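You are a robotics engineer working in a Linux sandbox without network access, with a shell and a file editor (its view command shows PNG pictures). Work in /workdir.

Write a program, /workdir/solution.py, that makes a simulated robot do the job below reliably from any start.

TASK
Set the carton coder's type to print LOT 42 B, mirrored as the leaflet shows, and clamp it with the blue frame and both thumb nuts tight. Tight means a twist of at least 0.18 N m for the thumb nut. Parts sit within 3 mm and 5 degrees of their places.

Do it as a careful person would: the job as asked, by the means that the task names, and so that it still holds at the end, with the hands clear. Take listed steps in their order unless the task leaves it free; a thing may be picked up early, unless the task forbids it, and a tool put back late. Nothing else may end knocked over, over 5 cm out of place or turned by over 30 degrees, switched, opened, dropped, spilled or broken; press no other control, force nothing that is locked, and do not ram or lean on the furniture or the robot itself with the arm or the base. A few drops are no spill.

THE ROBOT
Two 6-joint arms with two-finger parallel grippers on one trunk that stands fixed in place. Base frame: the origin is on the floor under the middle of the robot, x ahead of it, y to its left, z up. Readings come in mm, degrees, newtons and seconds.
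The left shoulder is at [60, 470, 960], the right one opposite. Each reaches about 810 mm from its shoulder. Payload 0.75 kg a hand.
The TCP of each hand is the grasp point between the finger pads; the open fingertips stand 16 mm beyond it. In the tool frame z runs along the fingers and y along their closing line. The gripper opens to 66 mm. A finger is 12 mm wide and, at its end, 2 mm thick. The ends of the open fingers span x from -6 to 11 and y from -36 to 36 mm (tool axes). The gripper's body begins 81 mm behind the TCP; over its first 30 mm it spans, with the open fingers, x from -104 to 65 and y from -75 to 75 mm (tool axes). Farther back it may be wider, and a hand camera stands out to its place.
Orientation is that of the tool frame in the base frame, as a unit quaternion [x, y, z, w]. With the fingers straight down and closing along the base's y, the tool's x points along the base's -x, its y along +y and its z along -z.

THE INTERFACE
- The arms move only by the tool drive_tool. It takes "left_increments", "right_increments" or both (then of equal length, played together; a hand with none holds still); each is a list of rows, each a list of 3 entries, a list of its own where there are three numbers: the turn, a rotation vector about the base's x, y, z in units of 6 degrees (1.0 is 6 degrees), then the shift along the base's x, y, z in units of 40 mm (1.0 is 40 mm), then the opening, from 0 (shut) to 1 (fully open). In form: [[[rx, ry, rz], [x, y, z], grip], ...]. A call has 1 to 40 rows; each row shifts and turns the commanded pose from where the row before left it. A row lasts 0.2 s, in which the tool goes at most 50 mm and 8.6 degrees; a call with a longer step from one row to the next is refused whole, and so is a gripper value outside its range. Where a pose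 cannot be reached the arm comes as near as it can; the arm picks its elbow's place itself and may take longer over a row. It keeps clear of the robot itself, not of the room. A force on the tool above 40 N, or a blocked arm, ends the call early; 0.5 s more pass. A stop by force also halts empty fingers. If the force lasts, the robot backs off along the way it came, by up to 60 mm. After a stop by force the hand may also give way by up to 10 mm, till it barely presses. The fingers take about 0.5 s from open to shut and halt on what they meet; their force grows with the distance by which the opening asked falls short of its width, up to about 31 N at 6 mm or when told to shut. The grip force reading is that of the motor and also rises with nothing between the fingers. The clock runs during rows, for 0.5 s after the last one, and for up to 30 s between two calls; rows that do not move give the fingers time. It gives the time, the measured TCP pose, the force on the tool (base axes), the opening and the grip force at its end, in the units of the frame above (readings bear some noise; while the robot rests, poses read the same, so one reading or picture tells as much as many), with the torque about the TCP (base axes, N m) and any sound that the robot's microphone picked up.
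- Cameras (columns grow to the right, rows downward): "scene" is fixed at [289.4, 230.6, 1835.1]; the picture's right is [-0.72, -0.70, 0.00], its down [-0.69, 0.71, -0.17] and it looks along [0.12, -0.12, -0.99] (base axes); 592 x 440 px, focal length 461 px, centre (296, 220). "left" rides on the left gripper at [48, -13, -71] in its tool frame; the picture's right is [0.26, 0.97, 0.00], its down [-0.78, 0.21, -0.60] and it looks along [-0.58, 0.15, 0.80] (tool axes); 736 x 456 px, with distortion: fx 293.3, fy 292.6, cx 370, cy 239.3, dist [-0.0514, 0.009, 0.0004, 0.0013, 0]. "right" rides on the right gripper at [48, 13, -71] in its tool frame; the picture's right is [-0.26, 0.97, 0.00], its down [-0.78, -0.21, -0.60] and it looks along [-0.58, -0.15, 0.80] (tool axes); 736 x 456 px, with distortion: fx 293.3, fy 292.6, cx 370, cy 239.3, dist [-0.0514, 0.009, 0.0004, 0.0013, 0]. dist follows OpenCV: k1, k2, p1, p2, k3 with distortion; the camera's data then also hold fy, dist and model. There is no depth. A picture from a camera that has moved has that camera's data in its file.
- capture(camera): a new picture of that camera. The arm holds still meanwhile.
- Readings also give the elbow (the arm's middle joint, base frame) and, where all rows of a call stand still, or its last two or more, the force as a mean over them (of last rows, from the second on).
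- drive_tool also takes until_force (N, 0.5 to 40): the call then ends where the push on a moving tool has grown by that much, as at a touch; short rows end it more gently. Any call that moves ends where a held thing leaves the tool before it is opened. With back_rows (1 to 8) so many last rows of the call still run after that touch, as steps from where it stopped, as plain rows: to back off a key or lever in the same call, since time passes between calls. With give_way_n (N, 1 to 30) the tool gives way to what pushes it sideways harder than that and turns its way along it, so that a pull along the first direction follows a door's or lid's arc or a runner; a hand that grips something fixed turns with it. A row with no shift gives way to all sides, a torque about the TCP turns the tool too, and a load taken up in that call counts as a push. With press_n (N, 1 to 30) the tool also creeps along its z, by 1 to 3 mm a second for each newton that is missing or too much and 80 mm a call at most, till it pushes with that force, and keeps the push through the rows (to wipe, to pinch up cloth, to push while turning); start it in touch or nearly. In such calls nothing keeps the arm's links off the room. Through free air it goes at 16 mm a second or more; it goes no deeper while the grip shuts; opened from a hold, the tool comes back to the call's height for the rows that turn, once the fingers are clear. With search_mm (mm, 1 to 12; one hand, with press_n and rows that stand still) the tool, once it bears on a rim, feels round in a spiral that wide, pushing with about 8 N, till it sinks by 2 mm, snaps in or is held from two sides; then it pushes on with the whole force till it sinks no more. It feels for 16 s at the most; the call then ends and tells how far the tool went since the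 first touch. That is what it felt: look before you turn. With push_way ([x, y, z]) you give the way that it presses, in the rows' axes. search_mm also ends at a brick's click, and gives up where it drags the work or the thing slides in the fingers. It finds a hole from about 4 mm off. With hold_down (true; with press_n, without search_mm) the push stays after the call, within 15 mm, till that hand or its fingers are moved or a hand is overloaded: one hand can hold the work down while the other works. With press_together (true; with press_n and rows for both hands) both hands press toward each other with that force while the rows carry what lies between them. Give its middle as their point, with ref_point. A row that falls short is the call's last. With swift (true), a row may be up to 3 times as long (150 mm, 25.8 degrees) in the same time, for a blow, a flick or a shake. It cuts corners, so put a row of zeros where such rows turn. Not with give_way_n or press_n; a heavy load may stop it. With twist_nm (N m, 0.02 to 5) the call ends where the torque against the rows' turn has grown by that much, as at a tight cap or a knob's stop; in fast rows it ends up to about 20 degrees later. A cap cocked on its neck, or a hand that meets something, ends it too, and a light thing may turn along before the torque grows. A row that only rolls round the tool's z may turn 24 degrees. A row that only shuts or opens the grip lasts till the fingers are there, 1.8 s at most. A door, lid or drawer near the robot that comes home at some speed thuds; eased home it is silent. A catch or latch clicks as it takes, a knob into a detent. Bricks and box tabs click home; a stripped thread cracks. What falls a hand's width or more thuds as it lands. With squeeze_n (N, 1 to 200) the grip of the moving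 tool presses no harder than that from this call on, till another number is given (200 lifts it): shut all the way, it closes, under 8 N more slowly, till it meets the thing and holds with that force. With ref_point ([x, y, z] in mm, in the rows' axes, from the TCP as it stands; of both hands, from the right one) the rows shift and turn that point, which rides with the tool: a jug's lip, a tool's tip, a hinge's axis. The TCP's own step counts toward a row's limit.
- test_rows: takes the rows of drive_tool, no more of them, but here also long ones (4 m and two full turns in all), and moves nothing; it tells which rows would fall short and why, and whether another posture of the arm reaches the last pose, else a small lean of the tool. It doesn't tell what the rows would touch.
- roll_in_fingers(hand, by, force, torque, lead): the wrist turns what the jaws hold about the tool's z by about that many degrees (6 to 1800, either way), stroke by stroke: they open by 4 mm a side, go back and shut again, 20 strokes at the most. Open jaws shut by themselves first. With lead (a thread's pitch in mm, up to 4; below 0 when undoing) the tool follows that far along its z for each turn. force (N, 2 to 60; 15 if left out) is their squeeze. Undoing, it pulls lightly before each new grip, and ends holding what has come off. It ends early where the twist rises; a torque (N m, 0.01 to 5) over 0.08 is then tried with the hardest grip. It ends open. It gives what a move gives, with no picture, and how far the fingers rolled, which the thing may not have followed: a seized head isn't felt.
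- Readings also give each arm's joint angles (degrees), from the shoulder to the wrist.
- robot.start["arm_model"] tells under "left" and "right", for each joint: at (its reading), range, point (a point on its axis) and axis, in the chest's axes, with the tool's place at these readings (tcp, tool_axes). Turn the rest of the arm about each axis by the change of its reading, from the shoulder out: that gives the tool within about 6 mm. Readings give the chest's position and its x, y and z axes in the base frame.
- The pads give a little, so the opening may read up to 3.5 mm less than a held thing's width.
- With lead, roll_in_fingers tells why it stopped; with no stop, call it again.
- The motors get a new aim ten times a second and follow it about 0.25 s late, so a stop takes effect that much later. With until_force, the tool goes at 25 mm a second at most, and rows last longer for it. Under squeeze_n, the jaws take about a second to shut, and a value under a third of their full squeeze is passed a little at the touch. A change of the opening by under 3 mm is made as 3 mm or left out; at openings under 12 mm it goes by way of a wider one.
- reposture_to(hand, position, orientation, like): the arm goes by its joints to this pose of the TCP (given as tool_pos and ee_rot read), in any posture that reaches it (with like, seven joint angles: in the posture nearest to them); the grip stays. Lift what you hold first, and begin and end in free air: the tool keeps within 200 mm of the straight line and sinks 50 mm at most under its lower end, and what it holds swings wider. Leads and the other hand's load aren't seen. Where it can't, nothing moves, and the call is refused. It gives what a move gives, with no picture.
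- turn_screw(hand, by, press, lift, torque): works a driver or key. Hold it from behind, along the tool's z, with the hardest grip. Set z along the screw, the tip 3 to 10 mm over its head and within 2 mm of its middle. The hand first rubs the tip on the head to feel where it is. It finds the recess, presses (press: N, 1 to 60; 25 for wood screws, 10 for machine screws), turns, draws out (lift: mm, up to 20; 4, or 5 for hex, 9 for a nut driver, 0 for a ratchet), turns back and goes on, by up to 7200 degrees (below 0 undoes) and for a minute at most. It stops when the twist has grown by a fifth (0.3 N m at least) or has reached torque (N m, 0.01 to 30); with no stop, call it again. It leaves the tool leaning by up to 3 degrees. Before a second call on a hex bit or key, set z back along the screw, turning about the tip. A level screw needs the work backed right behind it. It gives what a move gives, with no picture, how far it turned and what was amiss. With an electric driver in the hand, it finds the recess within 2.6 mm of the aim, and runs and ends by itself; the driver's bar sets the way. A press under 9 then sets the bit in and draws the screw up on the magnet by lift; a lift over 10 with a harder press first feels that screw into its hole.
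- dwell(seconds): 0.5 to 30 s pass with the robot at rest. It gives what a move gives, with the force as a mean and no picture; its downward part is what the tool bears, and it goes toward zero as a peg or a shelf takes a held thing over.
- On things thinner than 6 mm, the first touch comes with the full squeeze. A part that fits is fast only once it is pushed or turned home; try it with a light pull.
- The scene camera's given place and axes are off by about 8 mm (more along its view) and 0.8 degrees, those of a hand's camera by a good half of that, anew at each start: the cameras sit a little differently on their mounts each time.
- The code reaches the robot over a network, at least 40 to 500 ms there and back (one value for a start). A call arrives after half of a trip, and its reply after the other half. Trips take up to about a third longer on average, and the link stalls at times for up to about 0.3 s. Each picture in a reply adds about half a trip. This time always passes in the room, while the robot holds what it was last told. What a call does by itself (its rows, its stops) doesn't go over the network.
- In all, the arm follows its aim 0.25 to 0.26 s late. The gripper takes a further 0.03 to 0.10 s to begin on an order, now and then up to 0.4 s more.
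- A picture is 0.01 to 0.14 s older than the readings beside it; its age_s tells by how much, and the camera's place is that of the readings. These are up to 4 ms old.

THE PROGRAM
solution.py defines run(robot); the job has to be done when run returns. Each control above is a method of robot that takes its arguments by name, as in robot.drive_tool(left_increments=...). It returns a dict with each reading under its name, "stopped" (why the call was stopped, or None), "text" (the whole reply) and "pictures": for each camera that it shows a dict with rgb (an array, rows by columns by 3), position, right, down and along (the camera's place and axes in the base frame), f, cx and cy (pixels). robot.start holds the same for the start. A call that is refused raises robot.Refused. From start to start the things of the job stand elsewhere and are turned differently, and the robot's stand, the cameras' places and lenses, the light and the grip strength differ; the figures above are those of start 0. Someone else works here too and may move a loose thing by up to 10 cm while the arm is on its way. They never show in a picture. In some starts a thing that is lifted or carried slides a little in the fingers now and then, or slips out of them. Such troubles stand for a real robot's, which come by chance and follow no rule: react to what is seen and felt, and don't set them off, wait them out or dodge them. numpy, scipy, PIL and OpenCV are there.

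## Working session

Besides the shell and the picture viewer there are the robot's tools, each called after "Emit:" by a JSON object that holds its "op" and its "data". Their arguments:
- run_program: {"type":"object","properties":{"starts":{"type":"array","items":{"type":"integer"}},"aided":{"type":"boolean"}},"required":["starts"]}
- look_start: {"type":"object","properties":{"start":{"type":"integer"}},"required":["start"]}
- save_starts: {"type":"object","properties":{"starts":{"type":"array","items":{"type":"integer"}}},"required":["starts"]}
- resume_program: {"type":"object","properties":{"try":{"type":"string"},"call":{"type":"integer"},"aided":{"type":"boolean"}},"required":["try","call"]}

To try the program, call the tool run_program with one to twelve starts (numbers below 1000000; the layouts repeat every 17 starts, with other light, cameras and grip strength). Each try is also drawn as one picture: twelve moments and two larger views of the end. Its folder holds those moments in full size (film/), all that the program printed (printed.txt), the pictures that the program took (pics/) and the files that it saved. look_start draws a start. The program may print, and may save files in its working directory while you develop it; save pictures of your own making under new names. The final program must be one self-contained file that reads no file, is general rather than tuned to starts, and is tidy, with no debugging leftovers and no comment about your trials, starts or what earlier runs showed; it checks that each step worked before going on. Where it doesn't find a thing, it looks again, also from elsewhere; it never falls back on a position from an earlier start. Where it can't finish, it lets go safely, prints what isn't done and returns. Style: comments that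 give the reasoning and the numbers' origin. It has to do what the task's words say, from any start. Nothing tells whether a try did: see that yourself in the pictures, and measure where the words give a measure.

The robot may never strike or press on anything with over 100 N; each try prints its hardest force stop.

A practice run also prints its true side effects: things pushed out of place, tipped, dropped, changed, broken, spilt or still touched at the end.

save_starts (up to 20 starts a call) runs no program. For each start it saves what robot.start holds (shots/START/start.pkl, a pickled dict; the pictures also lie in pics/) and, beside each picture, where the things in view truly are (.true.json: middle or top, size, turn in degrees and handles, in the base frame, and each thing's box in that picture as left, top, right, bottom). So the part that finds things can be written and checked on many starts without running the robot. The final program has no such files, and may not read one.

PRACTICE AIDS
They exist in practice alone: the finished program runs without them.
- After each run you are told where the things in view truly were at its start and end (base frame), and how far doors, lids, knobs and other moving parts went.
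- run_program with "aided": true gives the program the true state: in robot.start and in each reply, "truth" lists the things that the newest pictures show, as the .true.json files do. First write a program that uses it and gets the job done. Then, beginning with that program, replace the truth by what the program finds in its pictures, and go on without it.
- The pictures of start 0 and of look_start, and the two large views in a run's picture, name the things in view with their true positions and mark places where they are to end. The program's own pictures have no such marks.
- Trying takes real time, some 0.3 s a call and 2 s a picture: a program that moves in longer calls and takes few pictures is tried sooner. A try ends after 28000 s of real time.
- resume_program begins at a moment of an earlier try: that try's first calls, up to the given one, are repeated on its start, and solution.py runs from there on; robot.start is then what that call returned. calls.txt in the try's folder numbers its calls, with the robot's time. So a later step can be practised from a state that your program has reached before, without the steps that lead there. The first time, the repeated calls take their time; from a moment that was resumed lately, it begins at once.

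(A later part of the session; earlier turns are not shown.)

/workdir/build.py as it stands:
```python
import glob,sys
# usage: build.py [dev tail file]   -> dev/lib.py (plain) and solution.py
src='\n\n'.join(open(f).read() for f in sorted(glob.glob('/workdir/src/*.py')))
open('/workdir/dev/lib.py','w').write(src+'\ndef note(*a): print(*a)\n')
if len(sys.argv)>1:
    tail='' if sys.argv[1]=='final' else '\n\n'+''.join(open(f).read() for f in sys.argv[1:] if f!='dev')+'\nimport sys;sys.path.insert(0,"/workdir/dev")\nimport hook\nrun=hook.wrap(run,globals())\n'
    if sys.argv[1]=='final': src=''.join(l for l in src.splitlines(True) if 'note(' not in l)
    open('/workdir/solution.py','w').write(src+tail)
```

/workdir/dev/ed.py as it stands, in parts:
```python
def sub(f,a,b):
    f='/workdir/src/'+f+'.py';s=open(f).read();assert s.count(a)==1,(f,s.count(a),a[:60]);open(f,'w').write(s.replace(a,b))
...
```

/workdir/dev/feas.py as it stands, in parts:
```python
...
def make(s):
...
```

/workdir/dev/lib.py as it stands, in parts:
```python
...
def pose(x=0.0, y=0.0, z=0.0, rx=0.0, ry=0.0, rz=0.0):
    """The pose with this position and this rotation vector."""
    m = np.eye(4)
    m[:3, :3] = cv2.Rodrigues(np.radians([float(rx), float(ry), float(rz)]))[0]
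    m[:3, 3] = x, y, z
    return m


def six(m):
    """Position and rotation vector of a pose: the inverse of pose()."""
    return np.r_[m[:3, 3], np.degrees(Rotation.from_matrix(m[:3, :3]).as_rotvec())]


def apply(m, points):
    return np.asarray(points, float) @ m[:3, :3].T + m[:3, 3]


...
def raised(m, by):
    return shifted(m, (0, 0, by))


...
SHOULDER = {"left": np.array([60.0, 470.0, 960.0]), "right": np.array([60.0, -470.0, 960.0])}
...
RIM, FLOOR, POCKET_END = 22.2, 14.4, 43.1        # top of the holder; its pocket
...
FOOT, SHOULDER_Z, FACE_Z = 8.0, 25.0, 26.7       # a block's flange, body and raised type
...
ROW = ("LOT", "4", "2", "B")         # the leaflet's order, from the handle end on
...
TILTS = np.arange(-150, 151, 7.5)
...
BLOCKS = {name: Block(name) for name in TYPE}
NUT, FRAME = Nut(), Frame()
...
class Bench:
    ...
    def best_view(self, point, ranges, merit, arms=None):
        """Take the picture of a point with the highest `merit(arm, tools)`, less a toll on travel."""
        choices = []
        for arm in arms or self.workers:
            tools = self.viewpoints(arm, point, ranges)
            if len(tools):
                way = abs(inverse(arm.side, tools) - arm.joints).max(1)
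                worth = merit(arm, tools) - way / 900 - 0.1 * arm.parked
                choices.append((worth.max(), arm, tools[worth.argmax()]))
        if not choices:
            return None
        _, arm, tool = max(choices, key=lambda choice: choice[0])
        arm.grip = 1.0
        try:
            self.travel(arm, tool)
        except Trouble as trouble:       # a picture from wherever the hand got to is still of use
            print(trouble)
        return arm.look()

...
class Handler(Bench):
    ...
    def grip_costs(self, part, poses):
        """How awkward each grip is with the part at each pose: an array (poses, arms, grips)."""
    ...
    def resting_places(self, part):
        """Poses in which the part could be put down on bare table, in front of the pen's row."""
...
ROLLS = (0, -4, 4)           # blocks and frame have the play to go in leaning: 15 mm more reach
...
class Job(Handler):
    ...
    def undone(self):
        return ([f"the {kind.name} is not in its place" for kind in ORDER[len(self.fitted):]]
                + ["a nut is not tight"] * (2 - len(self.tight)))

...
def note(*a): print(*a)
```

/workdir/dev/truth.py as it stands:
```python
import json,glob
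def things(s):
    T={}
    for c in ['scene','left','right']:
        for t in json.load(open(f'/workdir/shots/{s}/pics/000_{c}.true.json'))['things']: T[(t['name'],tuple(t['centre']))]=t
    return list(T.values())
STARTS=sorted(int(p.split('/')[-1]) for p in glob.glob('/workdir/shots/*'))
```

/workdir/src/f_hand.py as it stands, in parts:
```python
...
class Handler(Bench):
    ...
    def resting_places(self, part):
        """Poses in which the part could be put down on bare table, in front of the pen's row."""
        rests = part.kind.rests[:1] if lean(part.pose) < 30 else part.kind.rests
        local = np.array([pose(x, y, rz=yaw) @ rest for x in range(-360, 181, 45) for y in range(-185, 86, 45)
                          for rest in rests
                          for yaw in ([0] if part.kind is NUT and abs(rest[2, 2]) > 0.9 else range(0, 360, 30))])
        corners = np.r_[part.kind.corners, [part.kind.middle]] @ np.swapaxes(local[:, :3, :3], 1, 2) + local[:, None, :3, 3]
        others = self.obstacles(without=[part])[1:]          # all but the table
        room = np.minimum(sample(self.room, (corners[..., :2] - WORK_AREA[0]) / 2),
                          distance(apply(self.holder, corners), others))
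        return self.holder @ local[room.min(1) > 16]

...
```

```bash
cd /workdir && cat > tmp/f10.py <<'E'
import sys;sys.path.insert(0,'/workdir/dev')
from feas import *
for s in map(int,sys.argv[1:]):
    j=make(s)
    x=POCKET_END
    for n in ROW:
        p=[p for p in j.parts if p.kind is BLOCKS[n]][0];j.parts.remove(p);j.fitted.append(p);p.pose=j.holder@pose(x-p.kind.length/2,0,FLOOR);x-=p.kind.length
    fr=[p for p in j.parts if p.kind is FRAME][0]
    print(s,[(p.kind.name,apply(inv(j.holder),p.middle).round()) for p in j.parts])
    print('shoulders',[apply(inv(j.holder),SHOULDER[k]).round() for k in SHOULDER])
    places = np.array([pose(0, 0, FLOOR + FOOT, rz=yaw) @ pose(rx=roll) for yaw in (0, 180) for roll in ROLLS])
    c=j.grip_costs(fr,j.holder@raised(places,4))
    def show(t,c):
        print(t,[(j.workers[a].side[0],g//len(TILTS),TILTS[g%len(TILTS)],round(c[a,g],1)) for a,g in zip(*np.nonzero(np.isfinite(c)))][:40])
    show('final',c.min(0))
    show('take',j.grip_costs(fr,fr.pose[None])[0])
    P=j.resting_places(fr);print(len(P));t=j.grip_costs(fr,P)
    ok=np.isfinite(t+c.min(0)).any((1,2));print('onward ok',[(six(inv(j.holder)@p)[[0,1,5]].round().tolist()) for p in P[ok]][:60])
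    ok=np.isfinite(t[:,1]).any(1);print('right ok',[(six(inv(j.holder)@p)[[0,1,5]].round().tolist()) for p in P[ok]][:60])
E
python3 tmp/f10.py 10 | sed 's/np.[a-z0-9]*//g' | cut -c1-1500
```

```text
10 [('frame', array([ 179., -101.,   15.])), ('nut', array([  64., -183.,   12.])), ('nut', array([-163.,  -56.,   12.])), ('7', array([ -45., -120.,   22.])), ('1', array([-135., -118.,   22.])), ('A', array([-250., -117.,   22.]))]
shoulders [array([-696., -152.,  212.]), array([  92., -664.,  212.])]
final [('l', (0), (-52.5), (2.2)), ('l', (0), (-45.0), (1.3)), ('l', (0), (-37.5), (2.6)), ('l', (0), (37.5), (1.3)), ('l', (0), (45.0), (0.7)), ('l', (1), (-52.5), (2.2)), ('l', (1), (-45.0), (1.3)), ('l', (1), (-37.5), (2.6)), ('l', (1), (37.5), (1.3)), ('l', (1), (45.0), (0.7)), ('l', (2), (-52.5), (3.6)), ('l', (2), (-45.0), (2.8)), ('l', (2), (-37.5), (3.8)), ('l', (2), (37.5), (2.6)), ('l', (2), (45.0), (2.2)), ('l', (3), (-52.5), (3.6)), ('l', (3), (-45.0), (2.8)), ('l', (3), (-37.5), (3.8)), ('l', (3), (37.5), (2.6)), ('l', (3), (45.0), (2.2)), ('l', (4), (30.0), (1.7)), ('l', (4), (37.5), (1.5)), ('l', (4), (45.0), (1.7)), ('l', (4), (52.5), (2.9)), ('l', (5), (-60.0), (4.0)), ('l', (5), (-52.5), (3.3)), ('l', (5), (-45.0), (2.3)), ('l', (5), (-37.5), (1.8)), ('l', (5), (-30.0), (2.4)), ('l', (6), (30.0), (3.1)), ('l', (6), (37.5), (3.0)), ('l', (6), (45.0), (3.2)), ('l', (6), (52.5), (4.1)), ('l', (7), (-60.0), (5.4)), ('l', (7), (-52.5), (4.8)), ('l', (7), (-45.0), (3.8)), ('l', (7), (-37.5), (3.3)), ('l', (7), (-30.0), (3.7)), ('l', (8), (-60.0), (4.0)), ('l', (8), (-52.5), (3.3))]
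take [('r', (0), (-7.5), (0.9)), ('r', (0), (0.0), (0.0)), ('r', (0), (7.5), (0.0)), ('r', (0), (15.0), (0.1)), ('r', (0), (22.5), (0.2)), ('r', (0), (30.0), (0.3)), ('r', (0), (37.5), (0.5)), ('r', (1), (-45.0), (1.6)), ('r', (1), (-37.5), (0.8)), ('r', (1), (-30.0), (0.4)), ('r', (1), (-22.5), (0.2)), ('r', (1), (-15.0), (0.1)), ('r', (1), (-7.5), (0.0)), ('r', (1), (0.0), (0.0)), ('r', (1), (7.5), (2.3)), ('r', (2), (-7.5), (2.4)), ('r', (2), (0.0), (1.5)), ('r', (2), (7.5), (1.5)), ('r', (2), (15.0), (1.6)), ('r', (2), (22.5), (1.7)), ('r', (2), (30.0), (1.8)), ('r', (2), (37.5), (2.0)), ('r', (3), (-45.0), (3.0)), ('r', (3), (-37.5), (2.3)), ('r', (3), (-30.0), (1.9)), ('r', (3), (-22.5), (1.7)), ('r', (3), (-15.0), (1.6)), ('r', (3), (-7.5), (1.5)), ('r', (3), (0.0), (1.5)), ('r', (3), (7.5), (3.6)), ('r', (4), (-15.0), (2.3)), ('r', (4), (-7.5), (1.0)), ('r', (4), (0.0), (1.0)), ('r', (4), (7.5), (1.0)), ('r', (4), (15.0), (1.1)), ('r', (4), (22.5), (1.2)), ('r', (4), (30.0), (1.3)), ('r', (4), (37.5), (1.5)), ('r', (4), (45.0), (1.7)), ('r', (5), (-37.5), (1.8))]
102
onward ok [[-360.0, -95.0, 90.0], [-360.0, -95.0, -90.0], [-360.0, -50.0, 90.0], [-360.0, -50.0, -90.0], [-360.0, -5.0, 90.0], [-360.0, -5.0, -90.0], [-360.0, 40.0, 90.0], [-360.0, 40.0, -90.0], [-315.0, -50.0, 60.0], [-315.0, -50.0, -120.0], [-315.0, -5.0, 60.0], [-315.0, -5.0, -120.0], [-315.0, 40.0, 60.0], [-315.0, 40.0, 90.0], [-315.0, 40.0, 120.0], [-315.0, 40.0, -120.0], [-315.0, 40.0, -90.0], [-315.0, 40.0, -60.0], [-270.0, -50.0, -0.0], [-270.0, -50.0, 30.0], [-270.0, -50.0, 180.0], [-270.0, -50.0, -150.0], [-270.0, -5.0, -0.0], [-270.0, -5.0, 30.0], [-270.0, -5.0, 150.0], [-270.0, -5.0, 180.0], [-270.0, -5.0, -150.0], [-270.0, -5.0, -30.0], [-270.0, 40.0, -0.0], [-270.0, 40.0, 30.0], [-270.0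, 40.0, 60.0], [-270.0, 40.0, 90.0], [-270.0, 40.0, 120.0], [-270.0, 40.0, 150.0], [-270.0, 40.0, 180.0], [-270.0, 40.0, -150.0], [-270.0, 40.0, -120.0], [-270.0, 40.0, -90.0], [-270.0, 40.0, -60.0], [-270.0, 40.0, -30.0], [-270.0, 85.0, -0.0], [-270.0, 85.0, 150.0], [-270.0, 85.0, 180.0], [-270.0, 85.0, -30.0], [-225.0, -5.0, -0.0], [-225.0, -5.0, 30.0], [-225.0, -5.0, 180.0], [-225.0, -5.0, -150.0], [-225.0, 40.0, -0.0], [-225.0, 40.0, 30.0], [-225.0, 40.0, 60.0], [-225.0, 40.0, 90.0], [-225.0, 40.0, 120.0], [-225.0, 40.0, 150.0], [-225.0, 40.0, 180.0], [-225.0, 40.0, -150.0], [-225.0, 40.0, -120.0], [-225.0, 40.0, -90.0], [-225.0, 40.0, -60.0], [-225.0, 40.0, -30.0]]
right ok [[135.0, -50.0, 30.0], [135.0, -50.0, -150.0]]
```

View /workdir/shots/10/pics/000_scene.png

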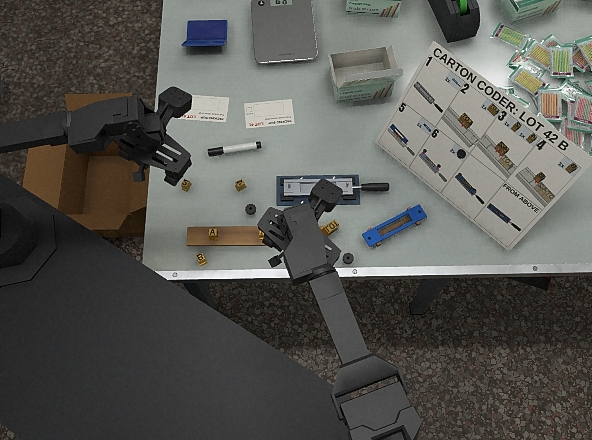

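```bash
cd /workdir && python3 - <<'E'
import sys;sys.path.insert(0,'dev')
from ed import *
sub('src/f_hand.py','''        local = np.array([pose(x, y, rz=yaw) @ rest for x in range(-360, 181, 45) for y in range(-185, 86, 45)
''','''        rows = range(-180, 91, 15 if part.kind is FRAME else 45)     # few strips are wide enough for it
        local = np.array([pose(x, y, rz=yaw) @ rest for x in range(-360, 181, 45) for y in rows
''')
E
cat dev/ed.py; python3 build.py && time OMP_NUM_THREADS=1 python3 dev/feas.py 10 61 146 12 40 44 95 129
```

```text
def sub(f,a,b):
    f='/workdir/src/'+f+'.py';s=open(f).read();assert s.count(a)==1,(f,s.count(a),a[:60]);open(f,'w').write(s.replace(a,b))
def span(f,a,z,b):
    "replace from a up to (not including) z"
    f='/workdir/src/'+f+'.py';s=open(f).read();assert s.count(a)==1,(f,s.count(a),a[:60]);i=s.index(a);j=s.index(z,i+1) if z else len(s);open(f,'w').write(s[:i]+b+s[j:])
10: r0l-45< l45 l37 l30 ## no grip brings the frame to its place
61: r0l-45< l37< l37 l30 ## no grip brings the frame to its place
146: r0l-45< l37< l37 l30 ## no grip brings the frame to its place
12: l30< l30 l22 l22 r-7sl-45s l37 [r30/60] l-7 [l15/120] 
40: r-30l-22< l-22 l-75l-22 l-15 r30sl-22s l45 [r22/60] l15 [l8/120] 
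44: r-7 l0r7 l30 l22 r7 r0 [r0/180] l7 [l15/90] 
95: l-7r22 l-7r30 l37R l30R r30 r-15 [r15/90] l15 [l22/90] 
129: r-7 l0r7 l30 l22 r7 r0 [r0/180] l7 [l15/90] Traceback (most recent call last):
  File "<stdin>", line 3, in <module>
  File "/workdir/dev/ed.py", line 2, in sub
    f='/workdir/src/'+f+'.py';s=open(f).read();assert s.count(a)==1,(f,s.count(a),a[:60]);open(f,'w').write(s.replace(a,b))
                                ~~~~^^^
FileNotFoundError: [Errno 2] No such file or directory: '/workdir/src/src/f_hand.py.py'

real	0m25.452s
user	0m44.424s
sys	0m2.631s
```

```bash
cd /workdir && python3 - <<'E'
import sys;sys.path.insert(0,'dev')
from ed import *
sub('f_hand','''        local = np.array([pose(x, y, rz=yaw) @ rest for x in range(-360, 181, 45) for y in range(-185, 86, 45)
''','''        rows = range(-180, 91, 15 if part.kind is FRAME else 45)     # few strips are wide enough for it
        local = np.array([pose(x, y, rz=yaw) @ rest for x in range(-360, 181, 45) for y in rows
''')
E
python3 build.py && time OMP_NUM_THREADS=1 python3 dev/feas.py 10 61 146 12 40; python3 tmp/f10.py 10 | sed 's/np.[a-z0-9]*//g' | tail -1| cut -c1-1500
```

```text
10: r0l-45< l45 l37 l30 r15sl37s!1.0 r30 [r30/45] l22 [l22/60] 
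61: r0l-45< l37< l37 l30 r15sl37s!0.9 r30 [r30/45] l22 [l22/60] 
146: r0l-45< l37< l37 l30 r15sl37s!0.9 r30 [r30/45] l22 [l22/60] 
12: l30< l30 l22 l22 r0sl30s l37 [r30/60] l-7 [l15/120] 
40: r-30l-22< l-22 l-75l-22 l-15 r7sl-22s l45 [r22/60] l15 [l8/120] 
right ok [[-270.0, -180.0, -0.0], [-270.0, -180.0, 180.0], [-225.0, -180.0, -0.0], [-225.0, -180.0, 180.0], [-180.0, -180.0, -0.0], [-180.0, -180.0, 180.0], [-135.0, -180.0, -0.0], [-135.0, -180.0, 180.0], [-135.0, -0.0, 120.0], [-135.0, -0.0, -60.0], [-90.0, -180.0, -0.0], [-90.0, -180.0, 180.0], [-45.0, -180.0, -0.0], [-45.0, -180.0, 180.0], [135.0, -60.0, 30.0], [135.0, -60.0, -150.0], [135.0, -45.0, 30.0], [135.0, -45.0, -150.0], [180.0, -180.0, -0.0], [180.0, -180.0, 180.0], [180.0, -165.0, -0.0], [180.0, -165.0, 180.0], [180.0, -150.0, -0.0], [180.0, -150.0, 180.0]]
real	0m39.767s
user	0m53.987s
sys	0m5.436s
```

```bash
cd /workdir && python3 - <<'E'
import sys;sys.path.insert(0,'dev')
from ed import *
sub('g_job','''    except Trouble as trouble:
        print(f"Giving up: {trouble}.  Not done: {', '.join(job.undone())}.")
''','''    except Exception as trouble:         # whatever went wrong, the hands still have to let go
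        note("CRASH" * (not isinstance(trouble, Trouble)), "GIVE UP", __import__("traceback").format_exc())
        print(f"Giving up: {trouble}.  Not done: {', '.join(job.undone())}.")
''')
E
python3 build.py dev
```

```text
(no output)
```

Emit:
{"op": "run_program", "data": {"starts": [1,10,12,14,16,3,9,27], "aided": true}}

```text
start 1: the program ran to its end; ended at 1656 s after 710 calls; force stops 0; side effects: none; picture: runs/032_start1/film.png
truly, at the start (base frame, mm): letter b type block middle [510.0, 46.0, 762.0], turned -119.0 degrees; figure two type block middle [463.0, 118.0, 762.0], turned -29.0 degrees; figure four type block middle [452.0, -96.0, 764.0], turned -109.0 degrees; word lot type block middle [312.0, 143.0, 762.0], turned 81.0 degrees; clamp frame middle [365.0, -240.0, 763.0], turned -69.0 degrees; thumb nut middle [487.0, 286.0, 760.0], turned 19.0 degrees; thumb nut middle [482.0, 218.0, 760.0], turned -107.0 degrees; letter a type block middle [365.0, 156.0, 770.0], turned -90.0 degrees; figure one type block middle [366.0, 41.0, 770.0], turned -90.0 degrees; type board middle [366.0, 56.0, 752.0], turned -90.0 degrees; figure seven type block middle [367.0, -50.0, 770.0], turned -90.0 degrees; marker cap middle [608.0, 182.0, 756.0], turned 8.0 degrees; frame rest middle [365.0, -240.0, 754.0], turned -69.0 degrees; marker pen middle [616.0, 130.0, 757.0], turned 8.0 degrees; type holder middle [502.0, -118.0, 770.0], turned -90.0 degrees; leaflet middle [553.0, -436.0, 881.0], turned -135.0 degrees
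truly, at the end (base frame, mm): letter b type block middle [502.0, -38.0, 776.0], turned -90.0 degrees; figure two type block middle [502.0, -54.0, 776.0], turned -90.0 degrees; figure four type block middle [502.0, -70.0, 776.0], turned -90.0 degrees; word lot type block middle [502.0, -97.0, 776.0], turned -90.0 degrees; clamp frame middle [503.0, -72.0, 773.0], turned 90.0 degrees; thumb nut middle [502.0, -143.0, 788.0], turned -180.0 degrees; thumb nut middle [501.0, -3.0, 788.0], turned 29.0 degrees; leaflet middle [553.0, -436.0, 881.0], turned -135.0 degrees; frame rest middle [361.0, -240.0, 754.0], turned -66.0 degrees; letter a type block middle [365.0, 156.0, 770.0], turned -90.0 degrees
truly, parts that move: rear open box tuck flap turns from 10 (shut) to 80 (open) degrees: 62 at the start, 62 to 62 on the way, 62 at the end; rear open box lid turns from 0 (shut) to 115 (open) degrees: 115 at the start, 115 to 115 on the way, 115 at the end; rear open box right dust flap turns from 0 (shut) to 150 (open) degrees: 112 at the start, 112 to 112 on the way, 112 at the end; rear open box left dust flap turns from 0 (shut) to 150 (open) degrees: 112 at the start, 112 to 112 on the way, 112 at the end
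Trying again: the right arm halted: stopped in row 7 (right hand): the held thing left the tool; the commanded pose is now the measured one

start 10: the program ran to its end; ended at 2007 s after 921 calls; force stops 0; side effects: none; picture: runs/032_start10/film.png
truly, at the start (base frame, mm): letter b type block middle [268.0, 106.0, 762.0], turned 149.0 degrees; figure two type block middle [403.0, 247.0, 762.0], turned 97.0 degrees; figure four type block middle [473.0, 134.0, 762.0], turned -117.0 degrees; word lot type block middle [492.0, -111.0, 767.0], turned 162.0 degrees; clamp frame middle [579.0, -236.0, 763.0], turned -29.0 degrees; thumb nut middle [448.0, -185.0, 760.0], turned -79.0 degrees; thumb nut middle [431.0, 75.0, 760.0], turned -13.0 degrees; figure seven type block middle [442.0, -59.0, 770.0], turned -58.0 degrees; figure one type block middle [394.0, 18.0, 770.0], turned -58.0 degrees; type board middle [386.0, 30.0, 752.0], turned -58.0 degrees; letter a type block middle [332.0, 115.0, 770.0], turned -58.0 degrees; type holder middle [591.0, -69.0, 770.0], turned -57.0 degrees; frame rest middle [579.0, -236.0, 754.0], turned -29.0 degrees; marker cap middle [518.0, 240.0, 756.0], turned 41.0 degrees; marker pen middle [553.0, 201.0, 757.0], turned 41.0 degrees
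truly, at the end (base frame, mm): letter b type block middle [549.0, -4.0, 776.0], turned -57.0 degrees; figure two type block middle [558.0, -18.0, 776.0], turned -57.0 degrees; figure four type block middle [566.0, -31.0, 776.0], turned -57.0 degrees; word lot type block middle [580.0, -53.0, 776.0], turned -57.0 degrees; clamp frame middle [568.0, -32.0, 773.0], turned 123.0 degrees; thumb nut middle [528.0, 27.0, 788.0], turned -72.0 degrees; thumb nut middle [604.0, -91.0, 788.0], turned -168.0 degrees
truly, parts that move: rear open box tuck flap turns from 10 (shut) to 80 (open) degrees: 62 at the start, 62 to 62 on the way, 62 at the end; rear open box lid turns from 0 (shut) to 115 (open) degrees: 115 at the start, 115 to 115 on the way, 115 at the end; rear open box right dust flap turns from 0 (shut) to 150 (open) degrees: 112 at the start, 112 to 112 on the way, 112 at the end
Trying again: the left arm halted: stopped in row 6 (left hand): the held thing left the tool; the commanded pose is now the measured one
Trying again: the jaws shut to 21 mm on the 4, not to 18

start 12: the program ran to its end; ended at 1742 s after 744 calls; force stops 0; side effects: none; picture: runs/032_start12/film.png
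truly, at the start (base frame, mm): letter b type block middle [481.0, 57.0, 758.0], turned -115.0 degrees; figure two type block middle [461.0, 175.0, 758.0], turned 83.0 degrees; figure four type block middle [451.0, -53.0, 758.0], turned -19.0 degrees; word lot type block middle [533.0, 274.0, 758.0], turned -65.0 degrees; clamp frame middle [459.0, -198.0, 760.0], turned -109.0 degrees; thumb nut middle [458.0, 102.0, 757.0], turned -110.0 degrees; thumb nut middle [312.0, 302.0, 757.0], turned -20.0 degrees; figure seven type block middle [403.0, 57.0, 766.0], turned -84.0 degrees; frame rest middle [459.0, -198.0, 751.0], turned -109.0 degrees; figure one type block middle [393.0, 148.0, 766.0], turned -84.0 degrees; type board middle [391.0, 162.0, 749.0], turned -84.0 degrees; type holder middle [545.0, 3.0, 767.0], turned -84.0 degrees; letter a type block middle [380.0, 262.0, 766.0], turned -84.0 degrees; leaflet middle [628.0, -307.0, 878.0], turned -129.0 degrees; rear open box tuck flap middle [768.0, -61.0, 917.0], turned to 62.0 degrees (shut 10.0, open 80.0)
truly, at the end (base frame, mm): letter b type block middle [537.0, 80.0, 772.0], turned -84.0 degrees; figure two type block middle [539.0, 64.0, 772.0], turned -84.0 degrees; figure four type block middle [540.0, 49.0, 772.0], turned -84.0 degrees; word lot type block middle [543.0, 23.0, 772.0], turned -84.0 degrees; clamp frame middle [541.0, 48.0, 770.0], turned -84.0 degrees; thumb nut middle [533.0, 118.0, 785.0], turned 85.0 degrees; thumb nut middle [547.0, -22.0, 785.0], turned 141.0 degrees; letter a type block middle [380.0, 262.0, 766.0], turned -84.0 degrees
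truly, parts that move: rear open box tuck flap turns from 10 (shut) to 80 (open) degrees: 62 at the start, 62 to 62 on the way, 62 at the end; rear open box lid turns from 0 (shut) to 115 (open) degrees: 115 at the start, 115 to 115 on the way, 115 at the end; rear open box left dust flap turns from 0 (shut) to 150 (open) degrees: 112 at the start, 112 to 112 on the way, 112 at the end; rear open box right dust flap turns from 0 (shut) to 150 (open) degrees: 112 at the start, 112 to 112 on the way, 112 at the end

start 14: the program ran to its end; ended at 1398 s after 602 calls; force stops 0; side effects: none; picture: runs/032_start14/film.png
truly, at the start (base frame, mm): letter b type block middle [267.0, -40.0, 769.0], turned 18.0 degrees; figure two type block middle [351.0, 404.0, 769.0], turned -142.0 degrees; figure four type block middle [464.0, 258.0, 769.0], turned 121.0 degrees; word lot type block middle [528.0, 166.0, 771.0], turned 54.0 degrees; clamp frame middle [328.0, -165.0, 771.0], turned -89.0 degrees; thumb nut middle [412.0, 88.0, 768.0], turned 152.0 degrees; thumb nut middle [361.0, -39.0, 768.0], turned 61.0 degrees; figure seven type block middle [342.0, 83.0, 777.0], turned -94.0 degrees; figure one type block middle [348.0, 173.0, 777.0], turned -94.0 degrees; type board middle [348.0, 188.0, 760.0], turned -94.0 degrees; letter a type block middle [355.0, 288.0, 777.0], turned -94.0 degrees; type holder middle [472.0, 5.0, 778.0], turned -94.0 degrees; frame rest middle [328.0, -165.0, 762.0], turned -89.0 degrees; marker pen middle [604.0, 245.0, 765.0], turned 4.0 degrees; leaflet middle [500.0, -315.0, 889.0], turned -139.0 degrees; marker cap middle [599.0, 297.0, 764.0], turned 4.0 degrees
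truly, at the end (base frame, mm): letter b type block middle [478.0, 83.0, 783.0], turned -94.0 degrees; figure two type block middle [477.0, 67.0, 783.0], turned -94.0 degrees; figure four type block middle [475.0, 51.0, 783.0], turned -94.0 degrees; word lot type block middle [474.0, 25.0, 783.0], turned -94.0 degrees; clamp frame middle [476.0, 51.0, 781.0], turned 86.0 degrees; thumb nut middle [470.0, -20.0, 795.0], turned -40.0 degrees; thumb nut middle [480.0, 120.0, 796.0], turned -80.0 degrees; letter a type block middle [355.0, 288.0, 777.0], turned -94.0 degrees; leaflet middle [500.0, -315.0, 889.0], turned -139.0 degrees; figure one type block middle [348.0, 173.0, 777.0], turned -94.0 degrees; type board middle [348.0, 188.0, 760.0], turned -94.0 degrees; sweet sachet middle [558.0, -497.0, 765.0], turned 166.0 degrees; frame rest middle [328.0, -165.0, 762.0], turned -89.0 degrees; sweet sachet middle [569.0, -479.0, 759.0], turned 107.0 degrees; sweet sachet middle [584.0, -534.0, 769.0], turned 122.0 degrees; sweet sachet middle [564.0, -596.0, 759.0], turned -114.0 degrees
truly, parts that move: rear open box tuck flap turns from 10 (shut) to 80 (open) degrees: 62 at the start, 62 to 62 on the way, 62 at the end; rear open box lid turns from 0 (shut) to 115 (open) degrees: 115 at the start, 115 to 115 on the way, 115 at the end; rear open box right dust flap turns from 0 (shut) to 150 (open) degrees: 112 at the start, 112 to 112 on the way, 112 at the end

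start 16: the program ran to its end; ended at 1251 s after 582 calls; force stops 0; side effects: none; picture: runs/032_start16/film.png
truly, at the start (base frame, mm): letter b type block middle [403.0, 157.0, 766.0], turned -106.0 degrees; figure two type block middle [405.0, 27.0, 766.0], turned 139.0 degrees; figure four type block middle [394.0, 73.0, 766.0], turned -147.0 degrees; word lot type block middle [478.0, 179.0, 766.0], turned -71.0 degrees; clamp frame middle [395.0, -188.0, 768.0], turned -80.0 degrees; thumb nut middle [371.0, 276.0, 765.0], turned -177.0 degrees; thumb nut middle [479.0, 295.0, 765.0], turned 104.0 degrees; figure seven type block middle [347.0, 30.0, 774.0], turned -81.0 degrees; frame rest middle [395.0, -188.0, 759.0], turned -80.0 degrees; type holder middle [491.0, -16.0, 775.0], turned -81.0 degrees; figure one type block middle [332.0, 119.0, 774.0], turned -81.0 degrees; letter a type block middle [313.0, 233.0, 774.0], turned -81.0 degrees; type board middle [329.0, 134.0, 757.0], turned -81.0 degrees; leaflet middle [590.0, -323.0, 886.0], turned -126.0 degrees; marker cap middle [549.0, 296.0, 761.0], turned 17.0 degrees; marker pen middle [566.0, 247.0, 762.0], turned 17.0 degrees
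truly, at the end (base frame, mm): letter b type block middle [479.0, 60.0, 780.0], turned -81.0 degrees; figure two type block middle [481.0, 44.0, 780.0], turned -81.0 degrees; figure four type block middle [484.0, 29.0, 780.0], turned -81.0 degrees; word lot type block middle [488.0, 4.0, 780.0], turned -81.0 degrees; clamp frame middle [484.0, 29.0, 778.0], turned 99.0 degrees; thumb nut middle [473.0, 97.0, 793.0], turned 14.0 degrees; thumb nut middle [495.0, -41.0, 793.0], turned 6.0 degrees; letter a type block middle [313.0, 233.0, 774.0], turned -81.0 degrees; leaflet middle [590.0, -323.0, 886.0], turned -126.0 degrees; frame rest middle [395.0, -188.0, 759.0], turned -80.0 degrees; marker cap middle [549.0, 296.0, 761.0], turned 17.0 degrees; type board middle [329.0, 134.0, 757.0], turned -81.0 degrees
truly, parts that move: rear open box tuck flap turns from 10 (shut) to 80 (open) degrees: 62 at the start, 62 to 62 on the way, 62 at the end; rear open box lid turns from 0 (shut) to 115 (open) degrees: 115 at the start, 115 to 115 on the way, 115 at the end; rear open box right dust flap turns from 0 (shut) to 150 (open) degrees: 112 at the start, 112 to 112 on the way, 112 at the end

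start 3: the program ran to its end; ended at 741 s after 360 calls; force stops 0; side effects: none; picture: runs/032_start3/film.png
truly, at the start (base frame, mm): letter b type block middle [458.0, 53.0, 764.0], turned 38.0 degrees; figure two type block middle [547.0, 26.0, 764.0], turned -71.0 degrees; figure four type block middle [563.0, 80.0, 764.0], turned -143.0 degrees; word lot type block middle [434.0, 210.0, 764.0], turned 150.0 degrees; clamp frame middle [318.0, -279.0, 765.0], turned -91.0 degrees; thumb nut middle [465.0, 105.0, 762.0], turned 141.0 degrees; thumb nut middle [406.0, -188.0, 762.0], turned -30.0 degrees; leaflet middle [487.0, -500.0, 883.0], turned -143.0 degrees; rear open box tuck flap middle [684.0, -295.0, 922.0], turned to 62.0 degrees (shut 10.0, open 80.0); rear open box lid middle [703.0, -295.0, 866.0], turned to 115.0 degrees (shut 0.0, open 115.0); frame rest middle [318.0, -279.0, 756.0], turned -91.0 degrees; type holder middle [482.0, -179.0, 772.0], turned -98.0 degrees; figure seven type block middle [358.0, -92.0, 772.0], turned -98.0 degrees; rear open box left dust flap middle [777.0, -371.0, 828.0], turned to 112.0 degrees (shut 0.0, open 150.0); rear open box right dust flap middle [776.0, -218.0, 828.0], turned to 112.0 degrees (shut 0.0, open 150.0); empty sweet box middle [780.0, -295.0, 783.0], turned 90.0 degrees
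truly, at the end (base frame, mm): letter b type block middle [458.0, 53.0, 764.0], turned 38.0 degrees; figure two type block middle [547.0, 26.0, 764.0], turned -71.0 degrees; figure four type block middle [577.0, 94.0, 758.0], turned 36.0 degrees; word lot type block middle [485.0, -159.0, 778.0], turned -98.0 degrees; clamp frame middle [318.0, -279.0, 765.0], turned -91.0 degrees; thumb nut middle [465.0, 105.0, 762.0], turned 141.0 degrees; thumb nut middle [406.0, -188.0, 762.0], turned -30.0 degrees; leaflet middle [487.0, -500.0, 883.0], turned -143.0 degrees; frame rest middle [318.0, -279.0, 756.0], turned -91.0 degrees
truly, parts that move: rear open box tuck flap turns from 10 (shut) to 80 (open) degrees: 62 at the start, 62 to 62 on the way, 62 at the end; rear open box lid turns from 0 (shut) to 115 (open) degrees: 115 at the start, 115 to 115 on the way, 115 at the end; rear open box left dust flap turns from 0 (shut) to 150 (open) degrees: 112 at the start, 112 to 112 on the way, 112 at the end; rear open box right dust flap turns from 0 (shut) to 150 (open) degrees: 112 at the start, 112 to 112 on the way, 112 at the end
Trying again: the left arm halted: stopped in row 4 (left hand): the held thing left the tool; the commanded pose is now the measured one
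Trying again: no grip brings the 4 to its place
Trying again: no grip brings the 4 to its place
Trying again: no grip brings the 4 to its place
Trying again: no grip brings the 4 to its place
Trying again: no grip brings the 4 to its place
Trying again: no grip brings the 4 to its place
Trying again: no grip brings the 4 to its place
Trying again: no grip brings the 4 to its place
Trying again: no grip brings the 4 to its place
Trying again: no grip brings the 4 to its place
Trying again: no grip brings the 4 to its place
Giving up: no grip brings the 4 to its place.  Not done: the 4 is not in its place, the 2 is not in its place, the B is not in its place, the frame is not in its place, the nut is not in its place, the nut is not in its place, a nut is not tight, a nut is not tight.

start 9: the program ran to its end; ended at 2092 s after 863 calls; force stops 0; side effects: none; picture: runs/032_start9/film.png
truly, at the start (base frame, mm): letter b type block middle [295.0, 231.0, 763.0], turned 169.0 degrees; figure two type block middle [354.0, -110.0, 763.0], turned 30.0 degrees; figure four type block middle [287.0, 135.0, 763.0], turned 103.0 degrees; word lot type block middle [381.0, 327.0, 763.0], turned 0.0 degrees; clamp frame middle [309.0, -236.0, 764.0], turned -64.0 degrees; thumb nut middle [506.0, 94.0, 761.0], turned 140.0 degrees; thumb nut middle [284.0, 84.0, 761.0], turned 2.0 degrees; figure seven type block middle [336.0, -8.0, 771.0], turned -96.0 degrees; type holder middle [463.0, -90.0, 771.0], turned -96.0 degrees; frame rest middle [309.0, -236.0, 755.0], turned -64.0 degrees; figure one type block middle [344.0, 83.0, 771.0], turned -96.0 degrees; letter a type block middle [356.0, 197.0, 771.0], turned -96.0 degrees; type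 board middle [346.0, 98.0, 753.0], turned -96.0 degrees; rear open box tuck flap middle [669.0, -199.0, 921.0], turned to 62.0 degrees (shut 10.0, open 80.0); leaflet middle [480.0, -411.0, 882.0], turned -141.0 degrees; rear open box lid middle [688.0, -198.0, 865.0], turned to 115.0 degrees (shut 0.0, open 115.0)
truly, at the end (base frame, mm): letter b type block middle [471.0, -15.0, 777.0], turned -96.0 degrees; figure two type block middle [438.0, 77.0, 763.0], turned -93.0 degrees; figure four type block middle [469.0, -34.0, 777.0], turned -96.0 degrees; word lot type block middle [466.0, -61.0, 777.0], turned -96.0 degrees; clamp frame middle [468.0, -45.0, 774.0], turned 84.0 degrees; thumb nut middle [475.0, 24.0, 789.0], turned -39.0 degrees; thumb nut middle [460.0, -115.0, 789.0], turned 177.0 degrees; leaflet middle [480.0, -411.0, 882.0], turned -141.0 degrees; frame rest middle [308.0, -237.0, 755.0], turned -64.0 degrees; letter a type block middle [356.0, 197.0, 771.0], turned -96.0 degrees
truly, parts that move: rear open box tuck flap turns from 10 (shut) to 80 (open) degrees: 62 at the start, 62 to 62 on the way, 62 at the end; rear open box lid turns from 0 (shut) to 115 (open) degrees: 115 at the start, 115 to 115 on the way, 115 at the end; rear open box right dust flap turns from 0 (shut) to 150 (open) degrees: 112 at the start, 112 to 112 on the way, 112 at the end
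Trying again: the left arm halted: stopped in row 4 (left hand): the held thing left the tool; the commanded pose is now the measured one
Trying again: the left arm halted: stopped in row 7 (left hand): the held thing left the tool; the commanded pose is now the measured one
Trying again: the right arm halted: stopped in row 10 (right hand): the held thing left the tool; the commanded pose is now the measured one
Trying again: the B does not go into the pocket
Trying again: the frame does not go over the stud

start 27: the program ran to its end; ended at 489 s after 279 calls; force stops 0; side effects: none; picture: runs/032_start27/film.png
truly, at the start (base frame, mm): letter b type block middle [537.0, -275.0, 772.0], turned 104.0 degrees; figure two type block middle [733.0, -270.0, 772.0], turned 52.0 degrees; figure four type block middle [703.0, -400.0, 772.0], turned -162.0 degrees; word lot type block middle [542.0, -586.0, 777.0], turned 117.0 degrees; clamp frame middle [515.0, -737.0, 774.0], turned -74.0 degrees; thumb nut middle [459.0, -608.0, 771.0], turned -124.0 degrees; thumb nut middle [631.0, -412.0, 771.0], turned -58.0 degrees; figure one type block middle [564.0, -426.0, 780.0], turned -103.0 degrees; figure seven type block middle [544.0, -514.0, 780.0], turned -103.0 degrees; type board middle [567.0, -411.0, 763.0], turned -103.0 degrees; letter a type block middle [589.0, -313.0, 780.0], turned -103.0 degrees; type holder middle [642.0, -627.0, 780.0], turned -102.0 degrees
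truly, at the end (base frame, mm): letter b type block middle [537.0, -275.0, 772.0], turned 104.0 degrees; figure two type block middle [733.0, -270.0, 772.0], turned 52.0 degrees; figure four type block middle [703.0, -400.0, 772.0], turned -162.0 degrees; word lot type block middle [542.0, -586.0, 777.0], turned 117.0 degrees; clamp frame middle [515.0, -737.0, 774.0], turned -74.0 degrees; thumb nut middle [459.0, -608.0, 771.0], turned -124.0 degrees; thumb nut middle [631.0, -412.0, 771.0], turned -58.0 degrees; figure seven type block middle [544.0, -514.0, 780.0], turned -103.0 degrees; figure one type block middle [564.0, -426.0, 780.0], turned -103.0 degrees; type board middle [567.0, -411.0, 763.0], turned -103.0 degrees
truly, parts that move: rear open box tuck flap turns from 10 (shut) to 80 (open) degrees: 62 at the start, 62 to 62 on the way, 62 at the end; rear open box lid turns from 0 (shut) to 115 (open) degrees: 115 at the start, 115 to 115 on the way, 115 at the end; rear open box right dust flap turns from 0 (shut) to 150 (open) degrees: 112 at the start, 112 to 112 on the way, 112 at the end; rear open box left dust flap turns from 0 (shut) to 150 (open) degrees: 112 at the start, 112 to 112 on the way, 112 at the end
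Trying again: no grip brings the LOT to its place
Trying again: no grip brings the LOT to its place
Trying again: no grip brings the LOT to its place
Trying again: no grip brings the LOT to its place
Trying again: no grip brings the LOT to its place
Trying again: no grip brings the LOT to its place
Trying again: no grip brings the LOT to its place
Trying again: no grip brings the LOT to its place
Trying again: no grip brings the LOT to its place
Trying again: no grip brings the LOT to its place
Trying again: no grip brings the LOT to its place
Trying again: no grip brings the LOT to its place
Giving up: no grip brings the LOT to its place.  Not done: the LOT is not in its place, the 4 is not in its place, the 2 is not in its place, the B is not in its place, the frame is not in its place, the nut is not in its place, the nut is not in its place, a nut is not tight, a nut is not tight.
```

```bash
cd /workdir && ./o 032_start9 'TW|spot|at grip|STATE|sight|seat' 400 | head -130
```

```text
== /workdir/runs/032_start9
[73 180s] parts frame 0.90 0, LOT 0.89 1, 4 0.84 1, A 0.83 0, B 0.82 1, 2 0.76 4, 7 0.74 1, nut 0.93 1, nut 0.90 2,
[73 180s] plan LOT left 0 37.50 0.60 1.05 0.02
[75 184s] measure LOT 0.90 209 [-0.69 0.26 -1.13 0.04 -0.55 -0.31]
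[79 191s] shut [-0.45 -0.08 -0.22] 17.40 18.00
[81 193s] hold LOT 0.87 [0.3 -0.14 0.09] 0.85 [0.47 -0.1 1.33]
[81 193s] entry -5.90 -1.90 24.90 0.00 False
[82 196s] REPLY drive_tool stopped in row 4 (left hand): the held thing left the tool; the commanded pose is now the measured one ['stopped in row 4 (left hand): the held
[82 196s] TROUBLE the left arm halted: stopped in row 4 (left hand): the held thing left the tool; the commanded pose is now the measured one
[99 225s] parts frame 0.90 0, 4 0.84 1, 2 0.76 4, 7 0.74 1, nut 0.93 1, nut 0.90 2, A 0.82 1, B 0.82 1, LOT 0.78 100,
[99 225s] plan LOT left 3 -67.50 1.91 4.79 0.02
[101 237s] measure LOT 0.91 112 [0.9 0.95 0.13 0.22 -1.12 -2.78]
[104 242s] shut [-0.57 -0.47 0.13] 35.50 36.40
[105 245s] REPLY drive_tool stopped in row 7 (left hand): the held thing left the tool; the commanded pose is now the measured one ['stopped in row 7 (left hand): the hel
[105 245s] TROUBLE the left arm halted: stopped in row 7 (left hand): the held thing left the tool; the commanded pose is now the measured one
[122 272s] parts frame 0.90 0, 4 0.84 1, 2 0.76 4, 7 0.74 1, nut 0.93 1, nut 0.90 2, B 0.85 2, A 0.81 1, LOT 0.87 98,
[122 272s] plan LOT left 1 67.50 1.68 5.20 0.02
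[124 289s] measure LOT 0.61 131 [0.5 -0.39 -1.72 -0.82 -0.13 -1.44]
[127 295s] shut [-0.11 -0.19 -0.18] 35.50 36.40
[129 297s] hold LOT 0.58 [-1. -0.05 0.01] 0.62 [-0.97 -0.35 0.15]
[131 301s] hold LOT 0.60 [0.06 -0.01 0.09] 0.64 [0.09 -0.25 0.53]
[132 304s] put down [0.24 -0.22 -1.2 ]
[138 311s] plan LOT right 0 37.50 0.43 2.46 0.02
[141 329s] measure LOT 0.95 173 [0.37 0.01 0.1 1.11 -0.79 0.47]
[146 337s] shut [0.55 0.77 1.33] 17.40 18.00
[148 340s] hold LOT 0.92 [0.97 0.05 0.03] 0.95 [1.03 0.23 0.59]
[151 350s] hold LOT 0.94 [-0.03 0.09 0.02] 0.95 [0.01 0.27 0.43]
[152 353s] put down [1.74 1.61 0.47]
[155 357s] plan LOT right 2 0.00 0.00 0.02 0.02
[157 364s] measure LOT 0.87 175 [2.93 0.3 0.13 -0.01 -0.32 -0.49]
[160 369s] shut [-0.11 0.02 -0.36] 17.40 18.00
[162 371s] hold LOT 0.83 [-0.14 -0.34 0.02] 0.86 [-0.19 -0.82 -0.14]
[162 371s] entry 20.90 24.90 24.90 0.00 False
[163 374s] REPLY drive_tool stopped in row 10 (right hand): the held thing left the tool; the commanded pose is now the measured one ['stopped in row 10 (right hand): the
[163 374s] TROUBLE the right arm halted: stopped in row 10 (right hand): the held thing left the tool; the commanded pose is now the measured one
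[184 410s] parts frame 0.90 0, 4 0.84 1, nut 0.93 1, nut 0.90 2, B 0.85 2, A 0.81 1, 2 0.89 2, LOT 0.86 0, 7 0.77 0,
[184 410s] plan LOT right 2 22.50 0.17 0.23 0.02
[186 417s] measure LOT 0.92 168 [-0.1 0.08 0.85 0.32 -0.13 -0.06]
[189 423s] shut [-0.28 0.07 -0.36] 17.40 18.00
[191 425s] hold LOT 0.92 [-0.18 -0.08 -0.1 ] 0.91 [-0.33 0.06 -1.36]
[191 425s] entry 20.90 24.90 24.90 0.00 False
[193 431s] hold LOT 1.00 [0.03 0.07 -0.03] 0.99 [-0.04 0.27 -0.55]
[198 441s] pushed [0.59 -0.34 0.06 0.2 0.62 0.25]
[204 447s] inspect LOT 1.00 206 [0.14 0.13 -0.32 -0.49 0.22 0.33] 0.61
[204 447s] plan 4 left 0 30.00 0.30 1.33 0.03
[207 456s] measure 4 0.85 114 [-0.56 -1. -1.31 -0.35 0.06 -0.08]
[210 462s] shut [0.86 -0.42 0.91] 17.10 18.00
[212 464s] hold 4 0.95 [-0.29 0.01 0. ] 0.94 [-0.25 0.18 0.35]
[212 464s] entry -16.10 -12.10 -1.30 0.00 False
[214 470s] hold 4 0.93 [0.01 0.02 0.01] 0.93 [0.07 0.22 0.57]
[219 480s] pushed [6.16 0.33 -2.62 -0.37 0.15 -0.33]
[225 488s] inspect 4 1.00 92 [0.76 1.09 -0.67 -0.3 0.23 -0.43] 0.13
[225 488s] plan 2 right 2 15.00 0.07 0.09 0.09
[228 497s] measure 2 0.94 103 [-0.04 -1.07 -0.26 -1.26 0.42 1.01]
[231 502s] shut [-0.72 -1.03 -0.77] 17.10 18.00
[233 505s] hold 2 0.85 [-0.24 -0.09 -0.01] 0.83 [-0.21 -1. -0.35]
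[233 505s] entry -25.24 -16.60 -16.60 0.00 False
[235 510s] hold 2 0.93 [0.07 -0.03 -0.08] 0.94 [0.12 -0.73 -0.55]
[240 520s] pushed [1.23 -0.93 0.04 0.31 0.37 0.24]
[246 527s] inspect 2 0.97 91 [1.05 -0.45 -0.36 0.1 0.02 0.65] 0.45
[246 527s] plan B left 0 30.00 0.32 0.43 0.17
[249 536s] measure B 0.84 123 [-1.03 -0.62 -1.19 -1.27 0.42 1.73]
[252 541s] shut [-0.88 0.92 0.51] 17.10 18.00
[254 543s] hold B 0.92 [-0.52 -0.03 -0.01] 0.92 [-0.55 -0.29 -0.47]
[254 543s] entry -36.70 -32.70 -32.70 0.00 True
[256 548s] hold B 0.81 [-0.33 0.07 0.01] 0.89 [-0.13 1.03 1.54]
[268 599s] hold B 0.91 [0.33 0.05 0.01] 0.93 [0.48 0.79 1.15]
[279 651s] far off [-2.3 1.72 -6.94]
[280 651s] hold B 0.79 [-0.75 0.06 0.02] 0.83 [-0.5 0.66 1.95]
[289 683s] TROUBLE the B does not go into the pocket
[291 690s] put down [2.23 -2.29 4.72]
[314 730s] parts frame 0.90 0, nut 0.90 2, 7 0.77 0, B 0.81 2, 1 0.71 0, A 0.44 97, nut 0.85 4,
[314 730s] plan B left 2 -30.00 2.47 0.58 0.17
[316 739s] measure B 0.78 107 [-0.7 0.41 0.77 0.42 0.8 1.67]
[319 744s] shut [0.68 -0.25 -0.01] 17.20 18.00
[321 746s] hold B 0.62 [-1.04 0.08 -0.01] 0.68 [-1.25 1.18 -0.72]
[321 746s] entry -36.70 -32.70 -32.70 0.00 True
[323 749s] hold B 0.73 [-0.12 0.21 -0.11] 0.84 [-0.28 1.29 -1.06]
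[328 758s] pushed [2.59 0.44 0.75 0.09 -0.04 0.18]
[334 767s] inspect B 0.99 109 [4.02 1.01 0.7 -0.58 -1.05 0.07] 0.19
[334 767s] plan frame right 1 7.50 0.02 0.02 0.02
[337 780s] measure frame 1.00 116 [2.83 0.14 -0.74 0.24 0.01 -0.02]
[340 785s] shut [-1.05 -2.62 -1.15] 35.10 36
[342 787s] hold frame 1.00 [-0.38 -0.03 -0.01] 1.00 [-0.3 -0.1 -0.04]
[344 795s] hold frame 1.00 [0.12 -0.11 -0.06] 1.00 [0.46 -0.37 -0.19]
[355 844s] hold frame 1.00 [-0.75 -0.19 -0.22] 1.00 [0.26 -0.76 -0.69]
[366 894s] hold frame 1.00 [-1.16 -0.22 -0.27] 1.00 [0.4 -1.05 -1. ]
[376 943s] TROUBLE the frame does not go over the stud
[378 950s] put down [1.53 0.66 1.72]
[391 968s] parts nut 0.90 2, 1 0.71 0, A 0.44 97, nut 0.85 4, frame 0.94 1, 7 0.71 0,
[391 968s] plan frame right 3 -7.50 3.48 1.53 0.03
[393 978s] measure frame 1.00 113 [1.01 -0.74 0.14 0.55 -0.07 -0.02]
[396 983s] shut [-0.95 -1.11 -0.51] 35.10 36
[398 985s] hold frame 1.00 [-0.21 -0.11 -0.16] 1.00 [-0.22 -0.13 -0.19]
[400 988s] hold frame 1.00 [-0.01 -0.02 -0.02] 1.00 [-0.01 -0.04 -0.03]
[411 1005s] inspect frame 0.96 326 [1.25 -1.74 -0.33 1.22 0.17 0.04] 0.96
[411 1005s] plan nut right 6 7.50 0.05 0.02 0.00
[413 1011s] measure nut 0.97 58 [0.26 1.66 0.44 -0.09 0.48 0.03]
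[416 1016s] shut [0.59 0.41 -0.37] 24.80 25.60
[418 1018s] hold nut 0.78 [0.6 -0.1 0.01] 0.83 [0.58 -0.42 0.54]
[420 1027s] hold nut 0.61 [-0.16 0.03 0. ] 0.65 [-0.2 0.37 0.56]
[429 1040s] inspect nut 0.89 117 [-1.69 -0.79 0.09 -2.66 0.84 -0.09] 0.88
[429 1040s] strokes right 0.00 180 0.25
[431 1043s] measure nut 0.64 46 [-1.22 0.81 0.13 0.17 0.21 -0.67]
[595 1454s] inspect nut 0.84 111 [-1.61 -0.47 -0.29 -0.17 1.81 -0.32] 0.83
[595 1454s] plan nut left 14 -15.00 0.05 0.07 0.07
[598 1465s] measure nut 0.96 71 [0.37 0.83 0.67 1.01 -1.12 0.74]
[603 1474s] shut [-0.86 0.09 1.04] 24.40 25.60
[605 1476s] hold nut 0.91 [0.02 0.11 -0.01] 0.91 [0.04 0.62 -0.08]
[607 1480s] hold nut 0.97 [2.42 0.27 -0.03] 0.91 [2.56 2.15 -0.96]
[620 1520s] inspect nut 0.87 129 [0.95 0.27 -0.82 -0.89 0.2 1.23] 0.87
[620 1520s] strokes left -15.00 60 0.97
[622 1527s] measure nut 0.85 64 [1.04 0.3 -0.16 -0.1 -0.15 0.99]
[862 2087s] inspect nut 0.90 131 [-0.07 0.72 -0.02 0.59 -0.25 -0.35] 0.90
```

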